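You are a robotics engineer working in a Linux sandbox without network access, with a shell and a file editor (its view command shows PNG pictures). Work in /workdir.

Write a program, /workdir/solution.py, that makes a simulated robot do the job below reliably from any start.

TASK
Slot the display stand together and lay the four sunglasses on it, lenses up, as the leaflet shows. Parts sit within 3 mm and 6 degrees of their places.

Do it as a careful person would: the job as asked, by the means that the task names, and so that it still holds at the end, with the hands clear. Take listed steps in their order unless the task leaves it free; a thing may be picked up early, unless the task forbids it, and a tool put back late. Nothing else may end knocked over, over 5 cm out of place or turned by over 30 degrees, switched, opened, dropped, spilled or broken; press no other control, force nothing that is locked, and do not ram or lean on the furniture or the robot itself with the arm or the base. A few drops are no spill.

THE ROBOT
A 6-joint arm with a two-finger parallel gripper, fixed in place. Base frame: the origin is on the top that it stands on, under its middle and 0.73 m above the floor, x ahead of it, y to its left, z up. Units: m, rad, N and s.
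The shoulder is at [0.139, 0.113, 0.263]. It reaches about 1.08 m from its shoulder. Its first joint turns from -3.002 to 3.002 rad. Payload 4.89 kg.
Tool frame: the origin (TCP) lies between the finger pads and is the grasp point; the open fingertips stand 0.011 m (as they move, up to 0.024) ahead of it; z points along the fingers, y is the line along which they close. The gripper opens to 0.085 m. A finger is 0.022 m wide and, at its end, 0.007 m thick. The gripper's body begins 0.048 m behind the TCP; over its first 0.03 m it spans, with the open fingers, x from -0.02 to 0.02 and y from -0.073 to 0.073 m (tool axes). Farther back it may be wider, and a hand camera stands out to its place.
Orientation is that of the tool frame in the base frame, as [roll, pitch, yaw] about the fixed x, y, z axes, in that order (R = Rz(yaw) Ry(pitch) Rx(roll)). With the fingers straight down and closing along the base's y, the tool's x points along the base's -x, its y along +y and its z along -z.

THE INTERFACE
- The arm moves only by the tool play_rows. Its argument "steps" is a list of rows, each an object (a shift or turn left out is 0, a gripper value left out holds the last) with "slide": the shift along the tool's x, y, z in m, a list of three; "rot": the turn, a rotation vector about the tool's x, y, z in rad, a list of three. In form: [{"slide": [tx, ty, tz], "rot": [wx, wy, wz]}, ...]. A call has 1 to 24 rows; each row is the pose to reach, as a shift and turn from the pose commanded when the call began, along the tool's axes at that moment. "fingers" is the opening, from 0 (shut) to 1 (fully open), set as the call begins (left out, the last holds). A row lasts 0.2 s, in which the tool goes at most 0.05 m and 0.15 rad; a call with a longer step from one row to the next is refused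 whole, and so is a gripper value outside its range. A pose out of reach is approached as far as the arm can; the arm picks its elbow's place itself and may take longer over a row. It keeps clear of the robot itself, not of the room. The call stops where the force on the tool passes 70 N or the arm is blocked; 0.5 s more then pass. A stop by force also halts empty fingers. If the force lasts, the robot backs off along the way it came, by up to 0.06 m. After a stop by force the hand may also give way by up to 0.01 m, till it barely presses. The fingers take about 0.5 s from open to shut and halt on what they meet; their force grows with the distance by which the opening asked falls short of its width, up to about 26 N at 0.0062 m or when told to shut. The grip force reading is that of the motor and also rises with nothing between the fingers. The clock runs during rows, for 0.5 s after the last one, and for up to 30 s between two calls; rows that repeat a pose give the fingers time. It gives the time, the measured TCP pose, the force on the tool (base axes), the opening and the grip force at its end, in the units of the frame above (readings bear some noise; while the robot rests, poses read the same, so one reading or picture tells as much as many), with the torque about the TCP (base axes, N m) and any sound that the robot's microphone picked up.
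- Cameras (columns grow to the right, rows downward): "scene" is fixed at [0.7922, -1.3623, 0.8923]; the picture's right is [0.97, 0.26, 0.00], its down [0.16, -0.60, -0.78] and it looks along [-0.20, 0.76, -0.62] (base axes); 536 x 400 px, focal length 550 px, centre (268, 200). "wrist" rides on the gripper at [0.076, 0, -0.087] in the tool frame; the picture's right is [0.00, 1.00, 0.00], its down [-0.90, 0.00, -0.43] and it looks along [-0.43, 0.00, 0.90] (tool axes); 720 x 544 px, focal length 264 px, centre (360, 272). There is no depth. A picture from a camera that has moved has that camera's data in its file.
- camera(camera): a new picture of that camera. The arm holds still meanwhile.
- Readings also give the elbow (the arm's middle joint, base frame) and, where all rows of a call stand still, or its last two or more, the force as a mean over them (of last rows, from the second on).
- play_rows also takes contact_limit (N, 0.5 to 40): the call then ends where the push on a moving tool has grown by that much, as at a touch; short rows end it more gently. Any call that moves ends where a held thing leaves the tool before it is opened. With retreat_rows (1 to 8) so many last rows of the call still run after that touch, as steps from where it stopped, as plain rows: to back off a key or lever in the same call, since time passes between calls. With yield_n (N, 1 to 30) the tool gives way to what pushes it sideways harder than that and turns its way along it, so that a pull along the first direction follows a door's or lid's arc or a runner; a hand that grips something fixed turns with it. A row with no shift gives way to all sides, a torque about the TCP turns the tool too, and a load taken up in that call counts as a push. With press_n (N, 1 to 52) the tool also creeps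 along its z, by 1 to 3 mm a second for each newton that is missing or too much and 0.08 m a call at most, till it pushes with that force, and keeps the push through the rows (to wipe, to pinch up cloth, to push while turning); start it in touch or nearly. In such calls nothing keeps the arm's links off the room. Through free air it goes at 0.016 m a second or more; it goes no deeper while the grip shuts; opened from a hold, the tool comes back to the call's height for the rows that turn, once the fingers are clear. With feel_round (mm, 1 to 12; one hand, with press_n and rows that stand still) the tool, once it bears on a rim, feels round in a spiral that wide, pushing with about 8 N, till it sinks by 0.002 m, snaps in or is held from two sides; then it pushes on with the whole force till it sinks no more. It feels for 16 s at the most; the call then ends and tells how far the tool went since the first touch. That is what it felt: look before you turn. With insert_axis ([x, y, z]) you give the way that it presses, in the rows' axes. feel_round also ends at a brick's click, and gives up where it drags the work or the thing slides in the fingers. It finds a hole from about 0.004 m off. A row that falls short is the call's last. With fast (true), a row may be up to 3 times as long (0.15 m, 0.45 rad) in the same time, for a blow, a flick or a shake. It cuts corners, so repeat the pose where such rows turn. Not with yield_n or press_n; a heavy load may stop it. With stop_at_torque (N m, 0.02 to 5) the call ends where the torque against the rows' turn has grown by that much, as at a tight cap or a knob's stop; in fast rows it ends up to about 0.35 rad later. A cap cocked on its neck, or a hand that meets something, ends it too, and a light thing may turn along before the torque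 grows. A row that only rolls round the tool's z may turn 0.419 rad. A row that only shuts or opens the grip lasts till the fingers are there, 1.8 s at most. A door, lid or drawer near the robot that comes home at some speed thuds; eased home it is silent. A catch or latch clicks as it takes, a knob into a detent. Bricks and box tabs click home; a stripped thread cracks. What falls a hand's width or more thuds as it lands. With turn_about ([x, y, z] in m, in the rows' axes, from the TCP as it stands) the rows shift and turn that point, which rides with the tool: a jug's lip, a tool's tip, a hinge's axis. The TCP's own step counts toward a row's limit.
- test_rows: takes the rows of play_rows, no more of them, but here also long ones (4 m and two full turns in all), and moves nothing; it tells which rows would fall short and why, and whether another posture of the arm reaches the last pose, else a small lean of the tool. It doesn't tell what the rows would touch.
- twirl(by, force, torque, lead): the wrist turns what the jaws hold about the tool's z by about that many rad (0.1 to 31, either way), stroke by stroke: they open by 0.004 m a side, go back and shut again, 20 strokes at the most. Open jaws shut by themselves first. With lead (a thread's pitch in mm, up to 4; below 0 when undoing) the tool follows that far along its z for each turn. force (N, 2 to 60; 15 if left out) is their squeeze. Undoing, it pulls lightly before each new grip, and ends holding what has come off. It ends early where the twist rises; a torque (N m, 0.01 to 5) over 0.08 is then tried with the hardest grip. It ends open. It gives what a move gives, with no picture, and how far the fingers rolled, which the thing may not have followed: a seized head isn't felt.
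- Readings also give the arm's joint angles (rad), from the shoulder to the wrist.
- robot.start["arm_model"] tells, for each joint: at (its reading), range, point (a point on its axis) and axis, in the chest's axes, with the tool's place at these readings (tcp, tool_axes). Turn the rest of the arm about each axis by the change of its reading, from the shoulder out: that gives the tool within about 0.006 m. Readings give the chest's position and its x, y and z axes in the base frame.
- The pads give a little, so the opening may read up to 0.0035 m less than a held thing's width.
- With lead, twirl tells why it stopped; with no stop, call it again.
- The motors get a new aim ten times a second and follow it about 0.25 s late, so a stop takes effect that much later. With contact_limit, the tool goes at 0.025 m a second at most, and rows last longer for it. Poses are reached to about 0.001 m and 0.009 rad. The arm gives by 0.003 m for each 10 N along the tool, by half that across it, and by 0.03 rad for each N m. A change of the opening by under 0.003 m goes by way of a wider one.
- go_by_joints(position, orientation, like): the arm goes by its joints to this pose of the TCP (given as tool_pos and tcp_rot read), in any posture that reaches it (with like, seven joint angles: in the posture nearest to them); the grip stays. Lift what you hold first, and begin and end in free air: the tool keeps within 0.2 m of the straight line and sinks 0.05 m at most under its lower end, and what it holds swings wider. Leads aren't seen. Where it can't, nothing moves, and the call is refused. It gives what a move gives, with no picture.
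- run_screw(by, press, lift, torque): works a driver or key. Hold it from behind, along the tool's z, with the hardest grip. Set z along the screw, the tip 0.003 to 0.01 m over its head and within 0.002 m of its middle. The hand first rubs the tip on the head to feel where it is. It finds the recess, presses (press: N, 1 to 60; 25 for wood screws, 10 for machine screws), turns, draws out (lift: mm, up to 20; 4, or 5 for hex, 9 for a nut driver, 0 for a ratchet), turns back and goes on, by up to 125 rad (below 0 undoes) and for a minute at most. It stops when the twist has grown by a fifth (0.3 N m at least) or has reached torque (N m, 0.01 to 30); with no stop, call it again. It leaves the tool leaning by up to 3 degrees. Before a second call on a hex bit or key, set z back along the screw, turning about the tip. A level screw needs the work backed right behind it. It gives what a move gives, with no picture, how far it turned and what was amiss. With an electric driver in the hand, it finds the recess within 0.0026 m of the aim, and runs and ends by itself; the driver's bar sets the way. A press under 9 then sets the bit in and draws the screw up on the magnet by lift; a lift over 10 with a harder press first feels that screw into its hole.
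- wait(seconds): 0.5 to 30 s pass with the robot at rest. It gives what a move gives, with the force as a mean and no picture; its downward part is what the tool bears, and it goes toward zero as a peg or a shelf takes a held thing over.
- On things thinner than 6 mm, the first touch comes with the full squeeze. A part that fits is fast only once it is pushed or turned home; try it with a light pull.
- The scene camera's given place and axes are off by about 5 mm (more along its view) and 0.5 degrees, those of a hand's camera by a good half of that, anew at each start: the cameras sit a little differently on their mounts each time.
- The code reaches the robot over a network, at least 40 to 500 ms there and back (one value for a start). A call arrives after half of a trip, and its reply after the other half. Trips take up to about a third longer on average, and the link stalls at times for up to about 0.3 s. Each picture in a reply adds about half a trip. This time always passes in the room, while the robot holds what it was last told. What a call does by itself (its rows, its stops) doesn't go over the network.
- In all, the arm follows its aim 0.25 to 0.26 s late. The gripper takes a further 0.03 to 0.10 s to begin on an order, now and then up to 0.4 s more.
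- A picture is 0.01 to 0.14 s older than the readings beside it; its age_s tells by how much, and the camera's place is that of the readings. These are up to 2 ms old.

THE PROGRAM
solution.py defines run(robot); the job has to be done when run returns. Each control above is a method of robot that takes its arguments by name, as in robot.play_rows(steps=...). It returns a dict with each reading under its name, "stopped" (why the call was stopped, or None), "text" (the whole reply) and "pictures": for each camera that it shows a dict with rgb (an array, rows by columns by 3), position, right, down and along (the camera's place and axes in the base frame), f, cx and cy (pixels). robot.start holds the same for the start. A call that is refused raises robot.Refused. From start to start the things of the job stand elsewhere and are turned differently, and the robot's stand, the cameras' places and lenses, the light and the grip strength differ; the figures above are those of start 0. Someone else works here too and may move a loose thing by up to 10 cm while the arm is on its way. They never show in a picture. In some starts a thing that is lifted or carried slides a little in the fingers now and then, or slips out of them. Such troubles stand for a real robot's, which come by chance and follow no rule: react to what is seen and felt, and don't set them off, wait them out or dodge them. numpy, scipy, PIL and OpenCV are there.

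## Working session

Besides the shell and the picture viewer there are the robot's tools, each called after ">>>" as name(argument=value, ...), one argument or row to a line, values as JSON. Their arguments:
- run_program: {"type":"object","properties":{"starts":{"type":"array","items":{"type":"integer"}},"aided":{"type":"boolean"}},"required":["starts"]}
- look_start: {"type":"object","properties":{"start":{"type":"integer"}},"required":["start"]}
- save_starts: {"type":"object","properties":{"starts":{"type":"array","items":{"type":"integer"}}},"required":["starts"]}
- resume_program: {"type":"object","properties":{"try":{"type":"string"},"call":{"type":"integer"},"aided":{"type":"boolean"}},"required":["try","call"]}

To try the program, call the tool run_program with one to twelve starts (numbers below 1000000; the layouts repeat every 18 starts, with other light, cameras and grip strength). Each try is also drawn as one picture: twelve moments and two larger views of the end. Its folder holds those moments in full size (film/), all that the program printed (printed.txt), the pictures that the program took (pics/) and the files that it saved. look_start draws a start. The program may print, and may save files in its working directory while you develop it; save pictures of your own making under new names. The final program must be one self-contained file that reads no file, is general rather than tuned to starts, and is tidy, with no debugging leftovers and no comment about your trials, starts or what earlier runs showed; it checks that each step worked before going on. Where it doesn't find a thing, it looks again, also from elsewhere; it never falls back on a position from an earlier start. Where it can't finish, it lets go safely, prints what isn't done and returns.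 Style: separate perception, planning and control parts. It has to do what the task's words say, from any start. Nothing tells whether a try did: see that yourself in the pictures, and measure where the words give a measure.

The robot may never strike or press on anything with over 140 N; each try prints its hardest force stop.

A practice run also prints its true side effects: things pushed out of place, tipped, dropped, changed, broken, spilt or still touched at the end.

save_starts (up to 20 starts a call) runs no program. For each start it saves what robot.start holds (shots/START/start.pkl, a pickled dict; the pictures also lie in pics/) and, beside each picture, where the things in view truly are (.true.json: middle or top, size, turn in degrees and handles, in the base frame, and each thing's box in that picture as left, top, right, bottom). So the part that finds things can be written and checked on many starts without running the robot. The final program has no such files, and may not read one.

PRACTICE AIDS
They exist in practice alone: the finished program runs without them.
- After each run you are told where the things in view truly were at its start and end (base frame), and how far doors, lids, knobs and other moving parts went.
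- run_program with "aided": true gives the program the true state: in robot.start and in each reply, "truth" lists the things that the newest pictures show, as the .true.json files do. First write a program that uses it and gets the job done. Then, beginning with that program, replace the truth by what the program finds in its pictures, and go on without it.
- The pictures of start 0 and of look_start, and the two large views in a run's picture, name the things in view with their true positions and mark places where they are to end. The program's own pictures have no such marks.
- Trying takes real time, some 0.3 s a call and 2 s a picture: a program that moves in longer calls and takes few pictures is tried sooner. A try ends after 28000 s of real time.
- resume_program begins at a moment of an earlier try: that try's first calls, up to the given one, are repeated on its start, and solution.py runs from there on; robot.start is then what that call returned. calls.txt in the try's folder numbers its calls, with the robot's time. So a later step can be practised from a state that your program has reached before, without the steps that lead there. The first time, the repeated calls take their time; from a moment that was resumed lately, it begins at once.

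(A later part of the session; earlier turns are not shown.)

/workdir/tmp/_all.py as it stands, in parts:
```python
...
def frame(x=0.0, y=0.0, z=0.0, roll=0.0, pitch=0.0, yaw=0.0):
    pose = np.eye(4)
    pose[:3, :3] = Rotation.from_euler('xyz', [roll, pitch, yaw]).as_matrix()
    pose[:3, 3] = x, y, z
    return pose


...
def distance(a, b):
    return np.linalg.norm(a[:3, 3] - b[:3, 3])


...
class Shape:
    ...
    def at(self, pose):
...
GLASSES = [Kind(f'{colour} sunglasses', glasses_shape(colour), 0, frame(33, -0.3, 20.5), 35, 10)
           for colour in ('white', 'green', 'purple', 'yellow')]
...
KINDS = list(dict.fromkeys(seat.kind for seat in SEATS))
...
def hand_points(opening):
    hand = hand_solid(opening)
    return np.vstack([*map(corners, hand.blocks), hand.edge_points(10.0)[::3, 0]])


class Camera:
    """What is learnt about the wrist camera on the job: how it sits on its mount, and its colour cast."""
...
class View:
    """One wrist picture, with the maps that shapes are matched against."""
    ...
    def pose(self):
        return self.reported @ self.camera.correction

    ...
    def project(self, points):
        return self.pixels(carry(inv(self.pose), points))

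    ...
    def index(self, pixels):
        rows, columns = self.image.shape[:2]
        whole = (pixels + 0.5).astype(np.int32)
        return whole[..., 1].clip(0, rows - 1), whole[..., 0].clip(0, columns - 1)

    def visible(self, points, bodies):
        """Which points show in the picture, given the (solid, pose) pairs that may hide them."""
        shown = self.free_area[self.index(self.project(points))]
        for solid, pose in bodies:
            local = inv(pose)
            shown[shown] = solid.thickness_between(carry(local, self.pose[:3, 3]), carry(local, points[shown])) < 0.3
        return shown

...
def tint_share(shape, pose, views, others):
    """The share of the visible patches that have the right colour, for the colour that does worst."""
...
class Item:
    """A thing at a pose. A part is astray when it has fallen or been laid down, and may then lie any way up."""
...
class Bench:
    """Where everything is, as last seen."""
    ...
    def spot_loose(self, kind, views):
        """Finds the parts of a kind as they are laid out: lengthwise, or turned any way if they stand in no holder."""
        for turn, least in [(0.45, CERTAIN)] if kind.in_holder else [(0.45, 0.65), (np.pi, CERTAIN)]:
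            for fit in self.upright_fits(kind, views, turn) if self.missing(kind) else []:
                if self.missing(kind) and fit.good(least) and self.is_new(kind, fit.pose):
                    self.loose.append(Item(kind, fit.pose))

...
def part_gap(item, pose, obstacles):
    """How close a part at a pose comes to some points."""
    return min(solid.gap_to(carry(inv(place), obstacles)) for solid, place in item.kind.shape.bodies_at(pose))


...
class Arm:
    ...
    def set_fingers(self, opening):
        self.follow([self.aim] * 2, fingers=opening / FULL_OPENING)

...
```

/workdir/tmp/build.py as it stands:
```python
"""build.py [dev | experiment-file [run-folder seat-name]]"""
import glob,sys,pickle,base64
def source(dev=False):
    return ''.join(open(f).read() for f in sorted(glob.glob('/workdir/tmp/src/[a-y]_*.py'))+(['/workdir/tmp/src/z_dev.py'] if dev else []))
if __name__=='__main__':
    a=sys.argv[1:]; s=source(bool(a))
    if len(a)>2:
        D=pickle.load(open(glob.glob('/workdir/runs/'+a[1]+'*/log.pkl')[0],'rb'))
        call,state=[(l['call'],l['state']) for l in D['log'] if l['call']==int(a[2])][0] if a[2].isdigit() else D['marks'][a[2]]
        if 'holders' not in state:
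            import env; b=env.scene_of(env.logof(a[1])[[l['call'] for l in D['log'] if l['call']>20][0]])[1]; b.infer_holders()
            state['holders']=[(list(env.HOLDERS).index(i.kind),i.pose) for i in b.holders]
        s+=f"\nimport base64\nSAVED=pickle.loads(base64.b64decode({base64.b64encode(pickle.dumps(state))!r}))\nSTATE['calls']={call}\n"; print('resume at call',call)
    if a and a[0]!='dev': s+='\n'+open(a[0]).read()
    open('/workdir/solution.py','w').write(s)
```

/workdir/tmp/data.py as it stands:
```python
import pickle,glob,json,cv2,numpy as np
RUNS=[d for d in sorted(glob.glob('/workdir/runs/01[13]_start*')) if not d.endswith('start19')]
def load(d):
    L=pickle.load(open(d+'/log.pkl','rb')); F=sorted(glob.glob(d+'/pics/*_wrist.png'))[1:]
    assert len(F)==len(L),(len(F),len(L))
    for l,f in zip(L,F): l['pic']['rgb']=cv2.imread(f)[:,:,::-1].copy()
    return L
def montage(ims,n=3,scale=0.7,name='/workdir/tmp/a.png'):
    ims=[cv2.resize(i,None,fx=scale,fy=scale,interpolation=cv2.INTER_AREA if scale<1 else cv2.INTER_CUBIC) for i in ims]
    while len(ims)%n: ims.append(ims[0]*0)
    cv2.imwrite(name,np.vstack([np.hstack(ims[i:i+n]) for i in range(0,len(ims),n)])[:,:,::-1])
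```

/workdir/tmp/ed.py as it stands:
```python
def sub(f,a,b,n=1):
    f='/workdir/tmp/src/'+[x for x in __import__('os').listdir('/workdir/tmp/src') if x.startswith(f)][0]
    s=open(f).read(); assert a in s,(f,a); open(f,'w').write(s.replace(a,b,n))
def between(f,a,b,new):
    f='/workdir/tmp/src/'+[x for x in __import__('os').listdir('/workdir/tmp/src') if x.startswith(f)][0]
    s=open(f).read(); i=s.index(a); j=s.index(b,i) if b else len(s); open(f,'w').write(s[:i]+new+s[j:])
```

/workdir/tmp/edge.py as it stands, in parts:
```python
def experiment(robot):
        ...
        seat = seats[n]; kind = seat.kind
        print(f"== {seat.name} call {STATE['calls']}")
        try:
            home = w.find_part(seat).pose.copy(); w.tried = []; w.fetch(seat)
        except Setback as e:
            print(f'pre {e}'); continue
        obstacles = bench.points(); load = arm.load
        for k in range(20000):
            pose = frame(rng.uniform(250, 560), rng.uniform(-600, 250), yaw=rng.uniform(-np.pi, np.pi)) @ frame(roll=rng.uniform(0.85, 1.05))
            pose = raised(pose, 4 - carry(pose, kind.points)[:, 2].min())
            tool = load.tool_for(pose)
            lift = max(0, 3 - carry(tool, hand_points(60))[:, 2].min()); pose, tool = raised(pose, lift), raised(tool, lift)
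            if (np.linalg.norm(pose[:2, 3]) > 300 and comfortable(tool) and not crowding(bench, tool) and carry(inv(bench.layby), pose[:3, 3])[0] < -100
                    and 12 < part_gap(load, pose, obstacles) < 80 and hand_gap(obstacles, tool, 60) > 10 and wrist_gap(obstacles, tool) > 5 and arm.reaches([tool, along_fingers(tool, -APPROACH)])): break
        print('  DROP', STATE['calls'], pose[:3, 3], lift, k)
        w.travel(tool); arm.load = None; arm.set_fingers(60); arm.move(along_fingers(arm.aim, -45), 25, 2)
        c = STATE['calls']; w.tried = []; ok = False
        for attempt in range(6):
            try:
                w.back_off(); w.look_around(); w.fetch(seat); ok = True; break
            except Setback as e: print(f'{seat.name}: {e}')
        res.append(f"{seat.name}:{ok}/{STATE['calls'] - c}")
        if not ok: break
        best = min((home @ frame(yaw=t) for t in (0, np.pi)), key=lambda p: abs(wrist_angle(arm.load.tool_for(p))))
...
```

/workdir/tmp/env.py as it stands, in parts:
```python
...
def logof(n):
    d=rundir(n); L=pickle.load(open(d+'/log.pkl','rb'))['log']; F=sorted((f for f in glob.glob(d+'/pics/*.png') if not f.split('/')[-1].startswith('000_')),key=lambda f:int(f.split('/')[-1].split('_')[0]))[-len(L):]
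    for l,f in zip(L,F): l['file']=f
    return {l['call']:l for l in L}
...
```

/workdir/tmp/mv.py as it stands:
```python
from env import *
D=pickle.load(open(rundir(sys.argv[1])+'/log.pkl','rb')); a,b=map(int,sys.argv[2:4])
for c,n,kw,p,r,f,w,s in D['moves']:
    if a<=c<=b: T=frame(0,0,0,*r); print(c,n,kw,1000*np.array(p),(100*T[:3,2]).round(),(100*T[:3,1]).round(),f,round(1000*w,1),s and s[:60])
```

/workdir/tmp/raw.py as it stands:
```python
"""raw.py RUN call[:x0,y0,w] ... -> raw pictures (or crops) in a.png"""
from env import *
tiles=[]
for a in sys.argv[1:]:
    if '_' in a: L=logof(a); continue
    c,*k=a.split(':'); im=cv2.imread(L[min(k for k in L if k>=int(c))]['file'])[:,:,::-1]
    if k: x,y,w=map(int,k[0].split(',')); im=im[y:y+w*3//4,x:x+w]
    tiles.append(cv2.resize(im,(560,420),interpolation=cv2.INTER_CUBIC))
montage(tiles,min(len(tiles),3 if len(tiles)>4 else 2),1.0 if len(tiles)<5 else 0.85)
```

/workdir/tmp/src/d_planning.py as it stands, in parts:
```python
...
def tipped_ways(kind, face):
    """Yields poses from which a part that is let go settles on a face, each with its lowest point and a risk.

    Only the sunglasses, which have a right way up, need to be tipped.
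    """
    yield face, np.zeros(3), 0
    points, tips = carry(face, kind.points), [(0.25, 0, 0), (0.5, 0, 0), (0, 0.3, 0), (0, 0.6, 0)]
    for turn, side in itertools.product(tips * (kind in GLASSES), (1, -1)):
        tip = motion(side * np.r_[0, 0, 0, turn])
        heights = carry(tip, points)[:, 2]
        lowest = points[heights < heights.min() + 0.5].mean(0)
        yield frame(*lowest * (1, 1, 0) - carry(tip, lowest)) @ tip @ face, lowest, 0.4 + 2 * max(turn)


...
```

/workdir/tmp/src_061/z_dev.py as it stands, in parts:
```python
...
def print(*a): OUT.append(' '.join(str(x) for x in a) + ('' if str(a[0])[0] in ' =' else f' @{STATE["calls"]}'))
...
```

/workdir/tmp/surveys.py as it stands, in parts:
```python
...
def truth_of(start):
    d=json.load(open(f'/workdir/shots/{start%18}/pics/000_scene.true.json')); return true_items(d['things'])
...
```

```bash
cd /workdir/tmp; cat src/b_perception.py
```

```text
# ======================================================================================================================
# Perception
# ======================================================================================================================

NOMINAL_MOUNT = np.array([[0, -0.9028, -0.43, 76.4], [1, 0, 0, 0], [0, -0.43, 0.9028, -87.8], [0, 0, 0, 1]])
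GAMMA, DIRECTIONS = 2.2, 12
ANY_WAY = 5, 5, 5, 0.2, 0.2, 0.2

# Ranges of log(red / green), log(blue / green) and log brightness, all relative to the grey table.
COLOURS = {
    'walnut': ((0.15, 0.38), (-0.33, -0.04), (-1.1, 0.0)),
    'birch': ((-0.06, 0.2), (-0.45, -0.12), (-0.4, 1.2)),
    'teal': ((-1.1, -0.22), (-0.1, 0.12), (-1.3, 0.5)),
    'black': ((-0.25, 0.3), (-0.2, 0.3), (-3.0, -0.7)),
    'grey': ((-0.07, 0.07), (-0.09, 0.09), (-0.9, 0.7)),
    'paper': ((-0.1, 0.12), (-0.14, 0.1), (-0.8, 1.5)),
    'white': ((-0.06, 0.06), (-0.06, 0.06), (0.25, 1.5)),
    'green': ((-1.2, -0.3), (-0.7, -0.2), (-0.6, 0.6)),
    'purple': ((0.1, 0.6), (0.3, 1.1), (-0.6, 0.7)),
    'yellow': ((-0.02, 0.36), (-2.0, -0.52), (-0.5, 1.2)),
}
# The colours that bright sunlight may bleach out of a picture.
PALE = 'birch', 'grey', 'paper', 'white', 'yellow'


def finger_reach(opening):
    """How far the fingertips stand ahead of the tool's origin."""
    return np.sqrt(57.5 ** 2 - (opening / 2 - 5.7) ** 2) - 33.0


@functools.cache
def hand_solid(opening):
    tip, half = finger_reach(opening), opening / 2
    blocks = [box(40, 2 * max(67, half + 32), (tip - 102, tip - 66)), box(78, 90, (tip - 205, tip - 102)),
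              box(120, 120, (tip - 330, tip - 205)), box((39, 100), 40, (-130, -70)), box((-57, -39), 36, (-120, -77))]
    for side in (-1, 1):
        for width, inner, outer, low, high in ((22, 0, 7.5, 0, 13), (22, 0, 12.5, 13, 28), (24, 0, 13.5, 28, 37),
                                               (32, 0, 24, 37, 44), (34, 0, 32, 44, 54), (38, 0, 38, 54, 66)):
            blocks.append(box(width, (side * (half + inner), side * (half + outer)), (tip - high, tip - low)))
    return Solid(blocks)


@functools.cache
def hand_points(opening):
    hand = hand_solid(opening)
    return np.vstack([*map(corners, hand.blocks), hand.edge_points(10.0)[::3, 0]])


class Camera:
    """What is learnt about the wrist camera on the job: how it sits on its mount, and its colour cast."""

    def __init__(self):
        self.correction = np.eye(4)
        self.cast = np.zeros(2)


class View:
    """One wrist picture, with the maps that shapes are matched against."""

    def __init__(self, picture, opening, camera):
        self.camera = camera
        self.focal = picture['f']
        self.centre = np.array([picture['cx'], picture['cy']]) - 0.5
        self.reported = np.eye(4)
        axes = np.array([picture[name] for name in ('right', 'down', 'along')]).T
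        self.reported[:3, :3] = Rotation.from_matrix(axes).as_matrix()
        self.reported[:3, 3] = 1000 * np.array(picture['position'])
        self.tool = self.reported @ inv(NOMINAL_MOUNT)
        self.hand = hand_solid(opening)
        self.image = np.asarray(picture['rgb'], np.uint8)
        self.light = ((np.arange(256, dtype=np.float32) / 255) ** GAMMA)[self.image]
        logs = self._logs()
        self.chroma = (logs[..., ::2] - logs[..., 1:2]).astype(np.float16)
        self.brightness = (logs.max(2) - np.median(logs[:len(logs) // 2].max(2))).astype(np.float16)
        self._colour_maps = {}

    def _logs(self):
        return np.log(cv2.GaussianBlur(self.image.astype(np.float32), (0, 0), 0.8) + 16)

    def edge_distance(self):
        """For each direction and pixel, how many quarter pixels away the nearest edge is that runs that way."""
        slope_x, slope_y = (cv2.Sobel(self._logs(), cv2.CV_32F, *order) / 8 for order in ((1, 0), (0, 1)))
        noise = np.median(np.hypot(slope_x, slope_y).max(2))
        threshold = 1000 * max(0.02, 3.5 * noise)
        edges = cv2.Canny((1000 * slope_x).astype(np.int16), (1000 * slope_y).astype(np.int16), 0.6 * threshold,
                          threshold, L2gradient=True)
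        doubled = np.arctan2((2 * slope_x * slope_y).sum(2), (slope_x ** 2 - slope_y ** 2).sum(2))
        maps = []
        for k in range(DIRECTIONS):
            elsewhere = (edges == 0) | (abs(wrapped(doubled - 2 * np.pi * k / DIRECTIONS)) > 0.6)
            gaps = cv2.distanceTransform(elsewhere.astype(np.uint8), cv2.DIST_L2, 5)
            maps.append((4 * gaps + 0.5).clip(0, 255).astype(np.uint8))
        return np.array(maps)

    @property
    def pose(self):
        return self.reported @ self.camera.correction

    def pixels(self, seen):
        """The pixels of points given in the camera's frame."""
        return seen[..., :2] / np.maximum(seen[..., 2:], 1.0) * self.focal + self.centre

    def project(self, points):
        return self.pixels(carry(inv(self.pose), points))

    def covered_by(self, bodies):
        """The pixels that (solid, pose) pairs cover, with a narrow border."""
        covered = np.zeros(self.image.shape[:2], np.uint8)
        for solid, pose in bodies:
            for block in solid.blocks:
                seen = carry(inv(self.pose) @ pose, corners(block))
                if seen[:, 2].min() > 5:
                    cv2.fillConvexPoly(covered, cv2.convexHull(self.pixels(seen).astype(np.int32)), 1)
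        return cv2.dilate(covered, np.ones((3, 3), np.uint8)) > 0

    def free_area(self):
        """Where the picture shows neither its own border nor the hand."""
        return np.pad(~self.covered_by([(self.hand, self.tool)])[5:-5, 5:-5], 5)

    def limited_to(self, region, but):
        """The same view, showing only a region, and there not what some bodies cover."""
        view, table = copy.copy(self), Solid([np.minimum(region, (np.inf, np.inf, 20))])
        view.free_area = self.free_area & self.covered_by([(table, np.eye(4))]) & ~self.covered_by(but)
        view.edge_distance = self.edge_distance
        return view

    def index(self, pixels):
        rows, columns = self.image.shape[:2]
        whole = (pixels + 0.5).astype(np.int32)
        return whole[..., 1].clip(0, rows - 1), whole[..., 0].clip(0, columns - 1)

    def visible(self, points, bodies):
        """Which points show in the picture, given the (solid, pose) pairs that may hide them."""
        shown = self.free_area[self.index(self.project(points))]
        for solid, pose in bodies:
            local = inv(pose)
            shown[shown] = solid.thickness_between(carry(local, self.pose[:3, 3]), carry(local, points[shown])) < 0.3
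        return shown

    def _colour_map(self, colour, slack):
        if (colour, slack) not in self._colour_maps:
            if slack:
                match = cv2.dilate(self._colour_map(colour, 0), np.ones((2 * slack + 1,) * 2, np.uint8))
            else:
                features = np.dstack([self.chroma, self.brightness]) - np.float32([*self.camera.cast, 0])
                low, high = np.float32(COLOURS[colour]).T
                excess = np.maximum(low - features, features - high).clip(0) / np.float32([0.05, 0.05, 0.15])
                match = (255 * np.exp(-0.5 * (excess ** 2).sum(2))).astype(np.uint8)
                match[(self.image[..., :2] > 245).all(2)] = 255 * (colour in PALE)
            self._colour_maps[colour, slack] = match
        return self._colour_maps[colour, slack]

    def colour_match(self, colour, index, slack=0):
        """For some pixels, how well one within the slack round each fits a named colour, from 0 to 1."""
        return self._colour_map(colour, slack)[index] / np.float32(255)

    def nearest_edges(self, pixels, normals, reach):
        """Searches along the normals; gives the offset of the best colour step and its strength.

        Steps are located in linear light, where blur spreads them evenly to both sides.
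        """
        offsets = np.arange(-reach - 1, reach + 1.01, 0.25)
        profile = 0
        for aside in (-1, 0, 1):
            line = (pixels + aside * normals[:, ::-1] * (1, -1))[:, None] + normals[:, None] * offsets[:, None]
            profile = profile + cv2.remap(self.light, line.astype(np.float32), None, cv2.INTER_CUBIC).clip(0) / 3
        as_shown = 255 * profile ** (1 / GAMMA)
        slope, strength = (np.linalg.norm(p[:, 4:] - p[:, :-4], axis=2) for p in (profile, as_shown))
        before, at, after, offsets = slope[:, :-2], slope[:, 1:-1], slope[:, 2:], offsets[3:-3]
        peaks = np.where((at >= before) & (at > after), strength[:, 1:-1], 0)
        best = np.arange(len(pixels)), (np.sqrt(peaks) * np.exp(-0.5 * (offsets / reach) ** 2)).argmax(1)
        fraction = 0.5 * (before - after)[best] / np.minimum((before - 2 * at + after)[best], -1e-9)
        return offsets[best[1]] + 0.25 * fraction.clip(-1, 1), peaks[best]


def learn_colour_cast(view, area):
    """The commonest tint within an area of the grey table is the camera's cast."""
    (x0, y0), (x1, y1) = area
    points = np.array(list(itertools.product(np.arange(x0, x1, 5), np.arange(y0, y1, 5), [0])))
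    tints = view.chroma[view.index(view.project(points[view.visible(points, [])]))].astype(np.float32)
    crowd = (np.linalg.norm(tints[::20, None] - tints, axis=2) < 0.04).sum(1)
    view.camera.cast = tints[np.linalg.norm(tints - tints[::20][crowd.argmax()], axis=1) < 0.06].mean(0)


class EdgeMatches:
    """The visible edge points of a posed shape, each paired with an edge in one picture."""

    def __init__(self, view, shape, pose, others, reach):
        self.view = view
        bodies = shape.bodies_at(pose) + list(others)
        points, tangents = shape.edges[:, 0], shape.edges[:, 1]
        sight = points - carry(inv(pose), view.pose[:3, 3])
        shown = view.visible(carry(pose, points), bodies) & facing(sight[:, None], shape.edges[:, 2:]).any(1)
        pixels = view.project(carry(pose, points))
        along = view.project(carry(pose, points + 0.1 * tangents)) - pixels
        length = np.linalg.norm(along, axis=1)
        shown &= length > 0.015
        direction = abs(tangents[shown]).argmax(1)
        shares = np.bincount(direction)[direction] ** -0.5
        self.visible, self.all_shares = shown.sum(), shares.sum()
        points, pixels = points[shown], pixels[shown]
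        normals = along[shown, ::-1] * (1, -1) / length[shown, None]
        offsets, strength = view.nearest_edges(pixels, normals, reach) if shown.any() else np.zeros((2, 0))
        found = strength > 5
        self.points, self.normals, self.shares = points[found], normals[found], shares[found]
        self.targets = (pixels + normals * offsets[:, None])[found]
        self.crispness = (strength[found] / 25).clip(0, 1)
        self.weights = self.crispness * (length[shown][found] * 10).clip(0, 1)

    def residuals(self, pose):
        """Pixel errors, and their derivatives by a twist of the body and by one of the camera."""
        relative = inv(self.view.pose) @ pose
        seen = carry(relative, self.points)
        errors = ((self.view.pixels(seen) - self.targets) * self.normals).sum(1)
        depth = seen[:, 2:]
        pull = np.c_[self.normals, -(self.normals * seen[:, :2]).sum(1, keepdims=True) / depth]
        pull *= self.view.focal / depth
        local = pull @ relative[:3, :3]
        return errors, np.c_[local, np.cross(self.points, local)], -np.c_[pull, np.cross(seen, pull)]


class Fit:
    """A measured pose, with the shares of its edges that are found, that are crisp, and of patches that match."""

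    def __init__(self, pose, support, crispness, tint, visible):
        self.pose, self.support, self.tint, self.visible = pose, support, tint, visible
        self.outline = (support + crispness) / 2
        self.score = self.outline * tint if visible >= 25 else 0.0

    def good(self, least_outline):
        return self.outline > least_outline and self.score > 0.3


def tint_share(shape, pose, views, others):
    """The share of the visible patches that have the right colour, for the colour that does worst."""
    placed, shares = shape.at(pose), []
    for colour, rows in placed.patches.items():
        matches = []
        for view in views:
            sight = view.pose[:3, 3] - rows[:, 0]
            points = rows[(sight * rows[:, 1]).sum(1) > 0.25 * np.linalg.norm(sight, axis=1), 0]
            points = points[view.visible(points, placed.bodies + list(others))]
            matches += list(view.colour_match(colour, view.index(view.project(points))))
        shares.append((sum(matches) + 0.5) / (len(matches) + 1))
    return min(shares)


def refine(shape, guess, views, freedom, others=(), reaches=(3, 2, 1.5), calibrate=False):
    """Fits a shape to the edges in the views.

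    The freedom tells how far the pose may be expected to lie from the guess along and about each of its axes.
    With calibrate, the way the camera sits on its mount is fitted too.
    """
    pose, camera = guess, views[0].camera
    mount_freedom = np.repeat((5.0, 0.01), 3) if calibrate else np.zeros(6)
    prior = 1 / np.maximum(np.r_[freedom, mount_freedom], 1e-7) ** 2
    for reach in reaches:
        matches = [EdgeMatches(view, shape, pose, others, reach) for view in views]
        weights = np.concatenate([match.weights for match in matches])
        for _ in range(5):
            errors, by_body, by_camera = map(np.concatenate, zip(*(match.residuals(pose) for match in matches)))
            jacobian = np.c_[by_body, by_camera]
            weighted = jacobian.T * weights / (1 + (errors / (0.3 * reach)) ** 2)
            offset = np.r_[twist_of(inv(guess) @ pose), twist_of(camera.correction) * calibrate]
            step = -np.linalg.solve(weighted @ jacobian + np.diag(prior), weighted @ errors + prior * offset)
            pose = pose @ motion(step[:6])
            camera.correction = camera.correction @ motion(step[6:] * calibrate)
    shares = np.concatenate([match.shares for match in matches]) * (abs(errors) < 1)
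    shares /= max(sum(match.all_shares for match in matches), 1)
    return Fit(pose, shares.sum(), shares @ np.concatenate([match.crispness for match in matches]),
               tint_share(shape, pose, views, others), sum(match.visible for match in matches))


def refine_lengthwise(shape, guess, views, freedom, others):
    """Fits a shape of which little shows where it lies along x, as when a plate is seen edge-on."""
    fits = [refine(shape, guess @ frame(x), views, freedom, others, (4, 2, 1.5)) for x in np.arange(-18, 19, 1.5)]
    return max(fits, key=lambda fit: fit.score - 0.04 * np.log1p(distance(fit.pose, guess) / 1.5))


def thinned(rows, count):
    return rows[np.random.default_rng(0).permutation(len(rows))[:count]].astype(np.float32)


def seen_from(view, poses, rows):
    """Rows of a point and some directions, in the camera's frame, for each of many poses."""
    relative = (inv(view.pose) @ poses).astype(np.float32)
    turned = [rows[:, k] @ relative[:, :3, :3].transpose(0, 2, 1) for k in range(rows.shape[1])]
    turned[0] += relative[:, None, :3, 3]
    return turned


def facing(points, normals):
    return (points * normals).sum(2) < 0


def colour_scores(shape, poses, views, tolerance):
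    """For each pose, about what share of the patches fall on their colour."""
    scores, up = np.ones(len(poses)), poses[:, 2, :3].mean(0)
    for colour, rows in shape.patches.items():
        upward = rows[:, 1] @ up * (np.linalg.norm(up) > 0.95)
        rows = np.vstack([thinned(rows[upward > 0.5], 14), thinned(rows[abs(upward) <= 0.5], 28)])[:28]
        total, count = 0.0, 2.0
        for view in views:
            points, normals = seen_from(view, poses, rows)
            index = view.index(view.pixels(points))
            shown = view.free_area[index] & facing(points, normals)
            slack = int(0.5 * tolerance * view.focal / max(np.median(points[:, 0, 2]), 80) + 0.5)
            total, count = total + (view.colour_match(colour, index, slack) * shown).sum(1), count + shown.sum(1)
        scores = np.minimum(scores, total / count)
    return scores


def edge_scores(shape, poses, views, tolerance):
    """For each pose, about what share of the edges fall near an edge that runs their way."""
    direction = abs(shape.edges[:, 1]).argmax(1)
    rows = np.vstack([thinned(shape.edges[direction == k], 40) for k in range(3)])
    total, count = 0.0, 20.0
    for view in views:
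        points, tangents, *normals = seen_from(view, poses, rows)
        index = view.index(view.pixels(points))
        shown = view.free_area[index] & (facing(points, normals[0]) | facing(points, normals[1]))
        along = tangents[..., :2] * points[..., 2:] - points[..., :2] * tangents[..., 2:]
        direction = np.rint(np.arctan2(-along[..., 0], along[..., 1]) * DIRECTIONS / np.pi).astype(int) % DIRECTIONS
        slack = 0.7 + 0.5 * tolerance * view.focal / np.maximum(points[..., 2], 40)
        near = np.exp(-0.5 * (view.edge_distance[(direction, *index)] / (4 * slack)) ** 2)
        total, count = total + (near * shown).sum(1), count + shown.sum(1)
    return total / count


def in_chunks(function, rows):
    """Applies a function to a few thousand rows at a time, which keeps the memory needed small."""
    return np.concatenate([function(chunk) for chunk in np.array_split(rows, len(rows) // 3000 + 1)])


def unit_twist(shape, least_lever):
    """The shifts and turns that each move a shape by about a millimetre."""
    levers = [np.linalg.norm(np.delete(shape.edges[:, 0], axis, 1), axis=1).max() for axis in range(3)]
    return 1 / np.r_[1, 1, 1, np.maximum(levers, least_lever) * 0.7]


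def best_poses(shape, guess, views, extent, tolerance, count):
    """The best distinct poses on a grid about the guess, whose cells move the shape by about the tolerance."""
    cell = tolerance * unit_twist(shape, 40)
    axes = [np.linspace(-size, size, 2 * int(np.ceil(size / step)) + 1, dtype=np.float32)
            for size, step in zip(extent, cell)]
    twists = np.stack(np.meshgrid(*axes, copy=False), -1).reshape(-1, 6)
    scores = in_chunks(lambda chunk: colour_scores(shape, guess @ motion(chunk), views, tolerance), twists)
    keep = np.argsort(-scores)[:max((scores > 0.5).sum(), 2000)]
    twists, scores = twists[keep], np.sqrt(scores[keep])
    scores *= in_chunks(lambda chunk: edge_scores(shape, guess @ motion(chunk), views, tolerance), twists)
    found = []
    while len(found) < count and scores.max() > 0:
        best = twists[scores.argmax()]
        found.append(guess @ motion(best))
        scores[(abs(twists - best) < 2.5 * cell).all(1)] = 0
    return found, cell * (np.array(extent) > 0)


def search(shape, guess, views, extent, others=(), count=2, freedom=None):
    """Fits of a shape within an extent along and about the axes of a guess, the best first."""
    extent = np.array(extent, float)
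    tolerance = np.clip(extent[:3].max() / 6, 1.2, 7)
    poses, cell = best_poses(shape, guess, views, extent, tolerance, count)
    if tolerance > 2:
        poses = [closer for pose in poses
                 for closer in best_poses(shape, pose, views, 1.2 * cell, tolerance / 3.5, 2)[0]]
    fits = [refine(shape, pose, views, extent if freedom is None else freedom, others) for pose in poses]
    return sorted(fits, key=lambda fit: -fit.score)


def poses_on_colour(shape, views, region, rng, count=60000):
    """Random poses that put some patch of a shape at a spot in a region that has its colour in all the views.

    Every other one lies squarely on one of its faces.
    """
    def odds_of(points):
        matches, sightings = 0.0, 0.5
        for view in views:
            index = view.index(view.project(points))
            shown = view.free_area[index]
            matches, sightings = matches + view.colour_match(colour, index, 1) * shown, sightings + shown
        return (matches / sightings) ** 6 + 1e-12

    colour, patches = next(iter(shape.patches.items()))
    spots = rng.uniform(*region, (10 * count, 3))
    odds = in_chunks(odds_of, spots)
    angles = rng.uniform(-1, 1, (count, 3)) * np.pi
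    angles[:, 1] = np.arcsin(angles[:, 1] / np.pi)
    angles[::2, :2] = np.round(angles[::2, :2] / (np.pi / 2)) * np.pi / 2
    poses = motion(np.c_[np.zeros((count, 3)), Rotation.from_euler('xyz', angles).as_rotvec()])
    anchors = (poses[:, :3, :3] @ rng.choice(patches[:, 0], count)[..., None])[..., 0]
    poses[:, :3, 3] = rng.choice(spots, count, p=odds / odds.sum()) - anchors
    return poses


def varied_best(poses, scores, count, most_alike):
    """The best poses, of which only so many may lie alike."""
    poses = poses[np.argsort(-scores)]
    cells = np.round(np.c_[poses[:, :3, 3] / 40, abs(poses[:, 2, :3]) * 1.5, abs(poses[:, 0, :3]) * 1.5])
    cells = np.unique(cells, axis=0, return_inverse=True)[1].ravel()
    return poses[np.tril(cells[:, None] == cells).sum(1) <= most_alike][:count]


def search_any_way_up(shape, views, region, relief, alike, others):
    """Fits of a shape that rests anyhow on a relief in a region, the best first. Alike are bodies of the same colour.

    The best of many random poses are varied again and again, each time by less.
    """
    def first_scores(chunk):
        placed = outline @ chunk[:, :3, :3].transpose(0, 2, 1) + chunk[:, None, :3, 3]
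        return colour_scores(shape, chunk, masked, tolerance) * relief.carries(placed, tolerance + 3)

    rng, masked = np.random.default_rng(0), [view.limited_to(region, alike) for view in views]
    poses = poses_on_colour(shape, masked, region, rng)
    outline = thinned(np.vstack([carry(place, solid.surface()) for solid, place in shape.bodies]), 120)
    for tolerance in 14 * 0.7 ** np.arange(8):
        scores = in_chunks(first_scores, poses)
        keep = np.argsort(-scores)[:4000]
        scores = scores[keep] * np.sqrt(edge_scores(shape, poses[keep], masked, tolerance))
        best = varied_best(poses[keep], scores, 240, 12)
        twists = 0.4 * tolerance * unit_twist(shape, 12) * rng.normal(size=(40 * len(best), 6))
        poses = np.vstack([best, np.repeat(best, 40, 0) @ motion(twists)])
    fits = [refine(shape, pose, views, ANY_WAY, others) for pose in varied_best(best, -np.arange(len(best)), 12, 1)]
    return sorted(fits, key=lambda fit: -fit.score)
```

```bash
cd /workdir/tmp; python3 raw.py 063_start132 4 14 16 23; cat surveys.py; ls /workdir/shots | wc -l; ls /workdir/runs | wc -l
```

```text
"""survey data of all runs: calibrates once and caches"""
from env import *
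import os
NAMES={'stand base':'base','stepped cheek':'cheek','forked post':'post','mirror sign':'sign','front rail':'rail','shelf board':'board'}
def true_items(truth):
    out=[]
    for t in truth:
        n=NAMES.get(t['name'],t['name'])
        if n!='base' and n not in KINDS: continue
        k=BASE if n=='base' else KINDS[n]; c=1000*np.array(t['centre']); y=np.radians(t['yaw'])
        if k in (BASE,CHEEK,POST): y-=np.pi/2
        out.append(Item(k,frame(c[0],c[1],k.rest_height,yaw=y)))
    return out
def truth_of(start):
    d=json.load(open(f'/workdir/shots/{start%18}/pics/000_scene.true.json')); return true_items(d['things'])
def dirs(): return [d for d in sorted(glob.glob('/workdir/runs/0*_start*')) if (d.split('/')[-1][:3] in ('011','013','025') or int(d.split('/')[-1][:3])>=27) and not d.endswith('start19') and os.path.exists(d+'/log.pkl') and os.path.exists(d+'/pics/000_wrist.png')]
def raw_views(d,cam):
    L=pickle.load(open(d+'/log.pkl','rb')); L=L['log'] if isinstance(L,dict) else L
    F=sorted(f for f in glob.glob(d+'/pics/*_wrist.png') if not f.split('/')[-1].startswith('000_'))
    return [View(dict(l['pic'],rgb=cv2.imread(f)[:,:,::-1].copy()),20,cam) for l,f in list(zip(L,F))[:6]]
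CACHE='/workdir/tmp/cal.pkl'
def calibrated(d):
    C=pickle.load(open(CACHE,'rb')) if os.path.exists(CACHE) else {}
    cam=Camera(); V=raw_views(d,cam); b=Bench()
    if d not in C:
        b.spot_base(V[0]); b.calibrate(V[1:4],[V[0]]+V[4:]); C[d]=cam.correction,cam.cast,b.base.pose; pickle.dump(C,open(CACHE,'wb'))
    cam.correction,cam.cast,p=C[d]; b.base=Item(BASE,p); return b,V
if __name__=='__main__':
    out={}
    for d in dirs():
        start=int(d.split('start')[-1]); t=time.time()
        try: b,V=calibrated(d)
        except Setback as e: print(d,e); continue
        T=truth_of(start); msg=''
        for k in dict.fromkeys(s.kind for s in SEATS):
            b.spot_loose(k,[V[0]]+V[4:]); F=[i for i in b.loose if i.kind is k]
            if len(F)!=sum(s.kind is k for s in SEATS): msg+=f' {k.name} count {len(F)};'
            for u in T:
                if u.kind is k:
                    f=min(F,key=lambda i:distance(i.pose,u.pose)) if F else None
                    if f is None: continue
                    a=wrapped(2*(heading(f.pose)-heading(u.pose)))/2
                    if distance(f.pose,u.pose)>4 or abs(a)>0.06: msg+=f' {k.name} {distance(f.pose,u.pose):.0f}mm {a:.2f};'
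        out[start%18]=(b.base.pose,[(i.kind.name,i.pose) for i in b.loose])
        print(start,round(time.time()-t),msg,flush=True)
    pickle.dump(out,open('benches.pkl','wb'))
18
163
```

View /workdir/tmp/a.png

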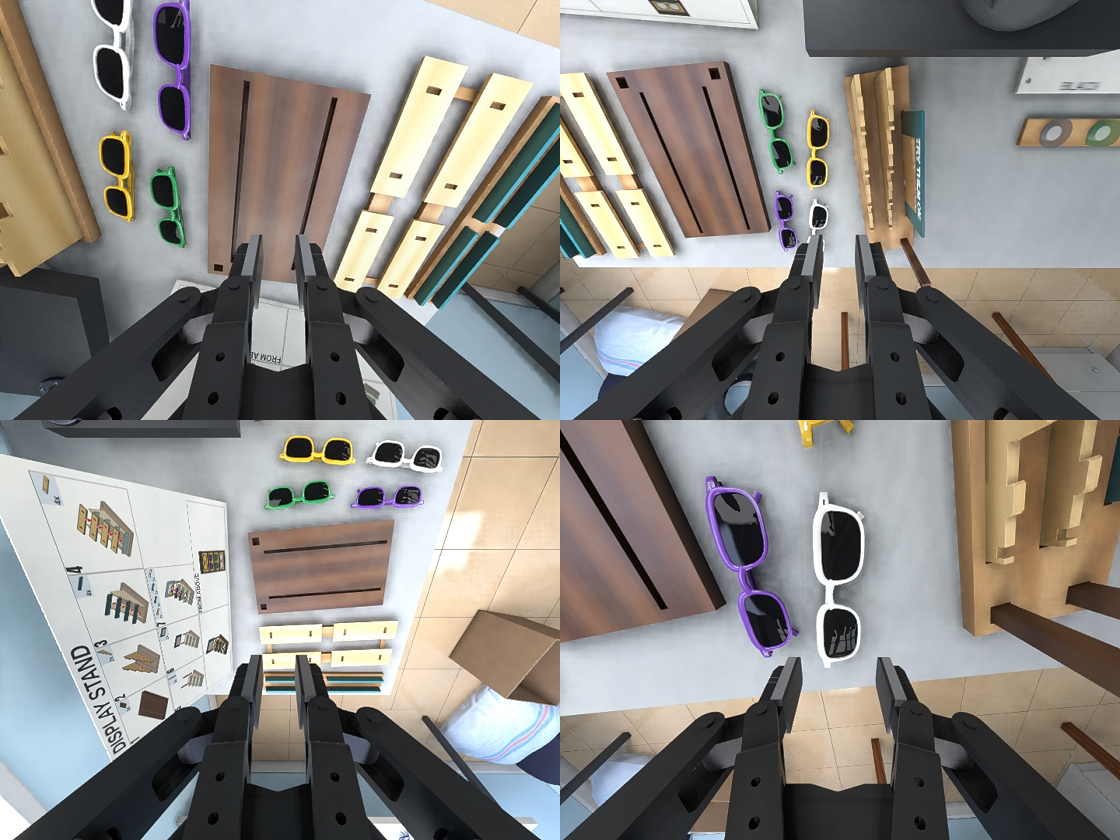

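```bash
cd /workdir/tmp; cat > col.py <<'EOF'
"""colours of the glasses' frames in the survey views of all runs"""
from env import *
out={}
for d in sorted(glob.glob('/workdir/runs/0*_start*')):
    n=d.split('/')[-1]
    try:
        L=logof(n)
        ls=list(L.values())
        if ls[0]['call']>6 or len(ls)<9: continue
        ref=next(l for l in ls if l['state'] and len(l['state']['loose'])>=15)
    except Exception as e: continue
    start=int(n.split('start')[-1])
    if start in out: continue
    s=ref['state']; cam=Camera(); cam.correction,cam.cast=s['correction'],s['cast']
    items=[Item(KINDS[k],p) for k,p in s['loose']]
    rows={}
    for l in [ls[0],ls[4],ls[5]]+[l for l in ls[6:] if l['state'] and sum(k.endswith('sunglasses') for k,p in l['state']['loose'])==4][:0]:
        v=View(dict(l['pic'],rgb=cv2.imread(l['file'])[:,:,::-1].copy()),20,cam)
        for it in items:
            if it.kind in GLASSES and it.kind.name[0] in 'wy':
                col=it.kind.name.split()[0]; pl=it.kind.shape.at(it.pose); r=pl.patches[col]; r=r[r[:,1,2]>0.5,0]
                r=r[v.visible(r,[b for o in items if o is not it for b in o.bodies])]
                if len(r): rows.setdefault(col,[]).append(v.image[v.index(v.project(r))])
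    out[start]={k:np.vstack(x) for k,x in rows.items()}
    msg=f'{n:14}'
    for k in ('white','yellow'):
        if k in out[start]:
            p=out[start][k]; c=(p[:,:2]>245).all(1)
            msg+=f' {k} med {np.median(p,0).astype(int)} clipped {c.mean():.2f} B {np.percentile(p[c,2],[10,50,90]).astype(int) if c.sum()>3 else ""}'.ljust(62)
    print(msg,flush=True)
EOF
time python3 col.py > col.txt; wc -l col.txt; awk '{split($0,a,"yellow"); if (a[2] ~ /B \[/) print}' col.txt | cut -c1-150; echo; awk '{split($0,a,"yellow"); if (a[1] ~ /clipped 0\.[4-9]|clipped 1/) print}' col.txt | cut -c1-150
```

```text
84 col.txt
034_start60    white med [255 255 255] clipped 0.92 B [253 255 255]          yellow med [250 210  73] clipped 0.06 B [106 126 171]        
046_start67    white med [244 242 236] clipped 0.40 B [243 247 253]          yellow med [248 230 109] clipped 0.13 B [113 119 136]        
047_start72    white med [255 255 244] clipped 0.87 B [237 244 251]          yellow med [255 255 244] clipped 0.87 B [237 244 251]        
047_start76    white med [250 255 244] clipped 0.64 B [241 252 255]          yellow med [237 208  86] clipped 0.03 B [138 142 149]        
047_start78    white med [255 255 253] clipped 0.83 B [246 253 255]          yellow med [255 255 253] clipped 0.83 B [246 253 255]        
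060_start110   white med [219 205 188] clipped 0.12 B [229 237 254]          yellow med [246 204  72] clipped 0.06 B [139 152 172]        
060_start114   white med [255 255 248] clipped 0.86 B [244 252 255]          yellow med [255 255 248] clipped 0.86 B [244 252 255]        
061_start126   white med [255 255 255] clipped 0.97 B [252 255 255]          yellow med [255 255 255] clipped 0.97 B [252 255 255]        
063_start132   white med [255 255 255] clipped 0.93 B [255 255 255]          yellow med [255 255 255] clipped 0.93 B [255 255 255]        

025_start38    white med [255 255 253] clipped 1.00 B [246 253 255]         
025_start42    white med [252 253 253] clipped 0.89 B [247 254 255]         
027_start44    white med [255 255 255] clipped 0.87 B [252 255 255]          yellow med [244 195  57] clipped 0.01 B                      
032_start47    white med [255 255 247] clipped 0.90 B [238 247 251]          yellow med [251 196  61] clipped 0.00 B                      
034_start57    white med [255 255 254] clipped 0.90 B [250 254 255]          yellow med [255 211  67] clipped 0.00 B                      
034_start60    white med [255 255 255] clipped 0.92 B [253 255 255]          yellow med [250 210  73] clipped 0.06 B [106 126 171]        
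034_start61    white med [255 255 253] clipped 0.78 B [244 254 255]          yellow med [248 202  76] clipped 0.00 B                      
046_start66    white med [251 248 233] clipped 0.62 B [231 240 250]          yellow med [248 198  65] clipped 0.00 B                      
046_start67    white med [244 242 236] clipped 0.40 B [243 247 253]          yellow med [248 230 109] clipped 0.13 B [113 119 136]        
047_start72    white med [255 255 244] clipped 0.87 B [237 244 251]          yellow med [255 255 244] clipped 0.87 B [237 244 251]        
047_start73    white med [255 255 255] clipped 0.77 B [248 255 255]          yellow med [240 192  53] clipped 0.01 B                      
047_start76    white med [250 255 244] clipped 0.64 B [241 252 255]          yellow med [237 208  86] clipped 0.03 B [138 142 149]        
047_start78    white med [255 255 253] clipped 0.83 B [246 253 255]          yellow med [255 255 253] clipped 0.83 B [246 253 255]        
052_start85    white med [247 249 236] clipped 0.52 B [236 248 254]          yellow med [171 138  39] clipped 0.00 B                      
052_start86    white med [255 255 255] clipped 0.80 B [255 255 255]          yellow med [222 184  57] clipped 0.00 B                      
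052_start88    white med [249 244 236] clipped 0.48 B [239 249 255]          yellow med [220 175  50] clipped 0.00 B                      
058_start90    white med [255 255 252] clipped 0.58 B [248 255 255]          yellow med [235 196  57] clipped 0.00 B                      
058_start94    white med [250 249 242] clipped 0.59 B [242 254 255]          yellow med [222 179  52] clipped 0.00 B                      
058_start97    white med [249 250 246] clipped 0.54 B [246 255 255]          yellow med [215 174  51] clipped 0.00 B                      
059_start100   white med [249 253 243] clipped 0.58 B [243 251 255]          yellow med [166 132  31] clipped 0.00 B                      
059_start103   white med [246 246 241] clipped 0.50 B [241 255 255]          yellow med [221 180  43] clipped 0.00 B                      
060_start108   white med [255 252 235] clipped 0.53 B [236 244 249]          yellow med [199 147  40] clipped 0.00 B                      
060_start114   white med [255 255 248] clipped 0.86 B [244 252 255]          yellow med [255 255 248] clipped 0.86 B [244 252 255]        
060_start119   white med [245 245 242] clipped 0.48 B [244 251 255]          yellow med [224 184  62] clipped 0.00 B                      
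061_start120   white med [255 254 246] clipped 0.62 B [245 252 255]          yellow med [213 166  54] clipped 0.00 B                      
061_start122   white med [243 242 241] clipped 0.46 B [247 254 255]          yellow med [214 174  61] clipped 0.00 B                      
061_start126   white med [255 255 255] clipped 0.97 B [252 255 255]          yellow med [255 255 255] clipped 0.97 B [252 255 255]        
062_start128   white med [249 249 252] clipped 0.55 B [252 255 255]          yellow med [236 195  77] clipped 0.00 B                      
063_start132   white med [255 255 255] clipped 0.93 B [255 255 255]          yellow med [255 255 255] clipped 0.93 B [255 255 255]        
063_start135   white med [241 237 231] clipped 0.41 B [244 252 255]          yellow med [230 179  71] clipped 0.00 B                      
real	0m15.693s
user	0m14.128s
sys	0m0.532s
```

```bash
cd /workdir/tmp; python3 - <<'EOF'
from ed import *
sub('b', """# The colours that bright sunlight may bleach out of a picture.
PALE = 'birch', 'grey', 'paper', 'white', 'yellow'
""", """# The colours whose red and green bright light may bleach out of a picture, each with the range of blue that is left.
PALE = {'birch': (0, 255), 'grey': (0, 255), 'paper': (0, 255), 'white': (200, 255), 'yellow': (0, 200)}
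""")
sub('b', """                match[(self.image[..., :2] > 245).all(2)] = 255 * (colour in PALE)
""", """                bleached = (self.image[..., :2] > 245).all(2)
                blue, (least, most) = self.image[bleached, 2], PALE.get(colour, (255, 0))
                match[bleached] = 255 * ((blue >= least) & (blue <= most))
""")
EOF
cat > gcheck.py <<'EOF'
"""glasses found in the recorded surveys, with the score of the best wrong colour"""
from env import *
from surveys import truth_of
import multiprocessing as mp
def one(n):
    try:
        L=logof(n); ls=list(L.values())
        if ls[0]['call']>6 or len(ls)<9: return
        ref=next(l for l in ls if l['state'] and len(l['state']['loose'])>=15)
    except Exception as e: return
    start=int(n.split('start')[-1]); s=ref['state']; cam=Camera(); cam.correction,cam.cast=s['correction'],s['cast']
    V=[View(dict(l['pic'],rgb=cv2.imread(l['file'])[:,:,::-1].copy()),20,cam) for l in (ls[0],ls[4],ls[5])]
    P={k:p for k,p in s['loose'] if k.endswith('sunglasses')}
    T={i.kind.name:i.pose for i in truth_of(start)}
    msg=f'{n:14}'
    for name,p in P.items():
        if name.startswith('y') and distance(p,P['white sunglasses'])<20: msg+=' (dup)'; continue
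        t={k.name:tint_share(k.shape,p,V,[]) for k in GLASSES}
        own=t.pop(name); o=max(t,key=t.get)
        msg+=f' {name[0]} {own:.2f}/{o[0]}{t[o]:.2f}'+('!' if own<0.5 or t[o]>0.3 else ' ')
    return msg+('' if len(P)==4 else f' count {len(P)}')
seen={}
for d in sorted(glob.glob('/workdir/runs/0*_start*')):
    n=d.split('/')[-1]; st=int(n.split('start')[-1])
    if st in seen: continue
    m=one(n)
    if m: seen[st]=1; print(m,flush=True)
EOF
time python3 gcheck.py > gcheck.txt; wc -l gcheck.txt; grep '!\|dup\|count' gcheck.txt; grep -v "refine\|search \|length\|fingers \|test " /workdir/runs/063_start132/trace.txt | sed -n '24,60p' | cut -c1-200
```

```text
84 gcheck.txt
025_start38    w 0.94/g0.00  g 0.90/w0.00  p 0.88/w0.01  count 3
025_start42    w 0.93/g0.00  g 0.86/w0.00  p 0.76/w0.00  count 3
047_start72    w 0.97/g0.00  g 0.89/w0.00  p 0.82/w0.00  (dup)
047_start78    w 0.97/g0.00  g 0.88/w0.00  p 0.80/w0.00  (dup)
060_start114   w 0.95/g0.00  g 0.90/w0.00  p 0.88/w0.00  (dup)
061_start126   w 0.99/g0.00  g 0.94/w0.00  p 0.91/w0.00  (dup)
063_start132   w 0.98/g0.00  g 0.88/w0.00  p 0.88/w0.00  (dup)
    no grasp [310.  163.5  11.9]
    anyway ['0.98,0.98*0.98/236', '0.98,0.98*0.98/236', '0.98,0.98*0.98/236'] [300.2 159.8  10.3]
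  examine 193 True [309.8 163.3  11.7] [-34.7  93.7  -4.2] [86.  33.6 38.5]
    no grasp [309.8 163.3  11.7]
    anyway ['0.99,0.99*0.99/236', '0.99,0.98*0.99/236', '0.99,0.98*0.99/236'] [300.3 159.8   9.6]
  examine 246 True [309.9 163.3  11. ] [-34.8  93.6  -4.4] [85.9 33.7 38.6]
    no grasp [309.9 163.3  11. ]
    anyway ['0.98,0.98*0.99/236', '0.98,0.98*0.99/236', '0.98,0.98*0.99/236'] [300.2 159.8   9.8]
  examine 292 True [309.8 163.3  11.2] [-34.8  93.7  -4. ] [86.  33.5 38.4]
    no grasp [309.8 163.3  11.2]
    anyway ['0.99,0.99*0.99/236', '0.99,0.99*0.99/236', '0.99,0.99*0.99/236'] [300.2 159.8  10.3]
  examine 336 True [309.8 163.3  11.8] [-34.7  93.7  -3.9] [86.1 33.5 38.4]
    no grasp [309.8 163.3  11.8]
edge yellow sunglasses:True/22, green sunglasses:False/283 @368
end calls 368 clock 730.9 cpu 173 @368
real	0m52.198s
user	0m47.620s
sys	0m4.566s
```

```bash
cd /workdir/tmp; python3 mv.py 063_start132 226 233; python3 mv.py 063_start132 272 278;  python3 raw.py 063_start132 189 193; cat > g5.py <<'EOF'
from env import *
for n in ('047_start72','047_start78','060_start114','061_start126','063_start132','025_start38','025_start42'):
    ls=list(logof(n).values()); ref=next(l for l in ls if l['state'] and len(l['state']['loose'])>=15); s=ref['state']; cam=Camera(); cam.correction,cam.cast=s['correction'],s['cast']
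    V=[View(dict(l['pic'],rgb=cv2.imread(l['file'])[:,:,::-1].copy()),20,cam) for l in (ls[0],ls[4],ls[5])]
    b=Bench()
    for k in GLASSES[::3]: b.spot_loose(k,V)
    print(n,[(i.kind.name[0],i.pose[:2,3].round()) for i in b.loose])
EOF
python3 g5.py
```

```text
229 24 {'fingers': 0.0} [290.1 168.4  78.1] [  6. -18. -98.] [-98. -18.  -3.] [-0.7, 0.1, 0.1] 0.2 None
230 3 {'fingers': 0.0} [288.2 169.1  76.9] [  7. -18. -98.] [-94. -35.   0.] [0.5, 0.3, 0.4] 0.2 None
231 3 {} [288.  169.2  71.6] [  7. -18. -98.] [-94. -35.   0.] [0.0, 0.5, -0.1] 0.2 None
232 11 {'contact_limit': 3} [291.2 161.9  32.8] [  7. -18. -98.] [-94. -35.   0.] [-0.2, -0.5, 0.7] 0.2 stopped in row 10: the force on the tool changed by as much 
233 7 {} [314.4 176.3  72.7] [  7. -18. -98.] [-94. -35.   0.] [1.5, -0.4, -1.2] 0.2 None
275 5 {'fingers': 0.0} [288.4 166.   75.7] [   0.   -0. -100.] [94. 35.  0.] [0.1, 1.2, -0.4] 0.0 None
276 3 {} [288.8 166.4  72. ] [   0.   -0. -100.] [94. 35.  0.] [-0.6, -0.8, 0.2] 0.0 None
277 11 {'contact_limit': 3} [291.4 166.4  33.3] [   0.    0. -100.] [94. 35.  0.] [-0.5, 0.4, -1.3] 0.0 stopped in row 9: the force on the tool changed by as much a
278 7 {} [312.6 179.4  73.4] [   0.   -0. -100.] [94. 35.  0.] [0.3, -0.9, -0.5] 0.0 None
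047_start72 [('w', array([ 541., -157.])), ('y', array([ 334., -153.]))]
047_start78 [('w', array([ 439., -226.])), ('y', array([ 279., -217.]))]
060_start114 [('w', array([ 438., -225.])), ('y', array([ 279., -217.]))]
061_start126 [('w', array([ 542., -158.])), ('y', array([ 334., -153.]))]
063_start132 [('w', array([ 439., -226.])), ('y', array([ 279., -217.]))]
025_start38 [('w', array([ 525., -126.])), ('y', array([321., -90.]))]
025_start42 [('w', array([ 439., -226.])), ('y', array([ 279., -217.]))]
```

View /workdir/tmp/a.png

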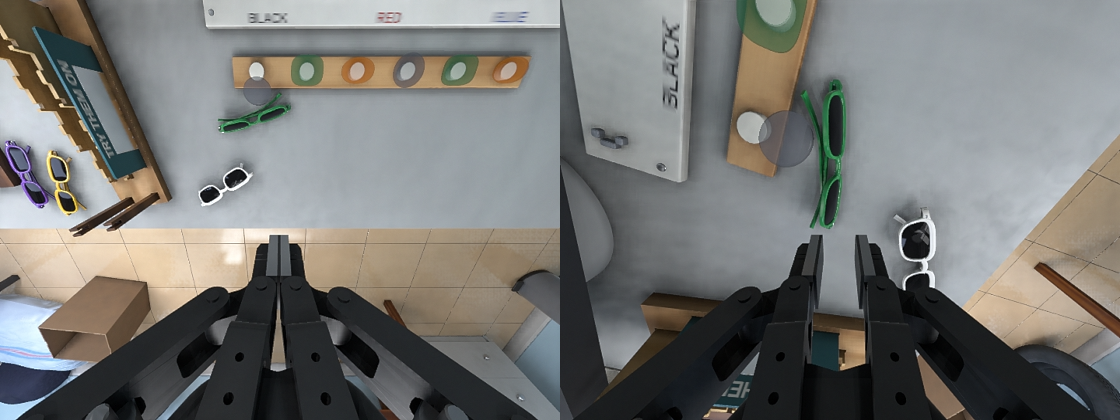

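```bash
cd /workdir/tmp; python3 - <<'EOF'
s=open('edge.py').read()
s=s.replace("pose = frame(rng.uniform(250, 560), rng.uniform(-600, 250), yaw=rng.uniform(-np.pi, np.pi)) @ frame(roll=rng.uniform(0.85, 1.05))",
 "pose = bench.layby @ frame(rng.uniform(-190, -110), rng.uniform(-90, 60), yaw=rng.uniform(-np.pi, np.pi)) @ frame(roll=rng.uniform(1.2, 1.35))")
s=s.replace("12 < part_gap(load, pose, obstacles) < 80","12 < part_gap(load, pose, obstacles)")
s=s.replace("arm.set_fingers(60)","arm.set_fingers(50)").replace("hand_points(60)","hand_points(50)")
open('edge.py','w').write(s)
EOF
python3 build.py edge.py
```

```text
(no output)
```

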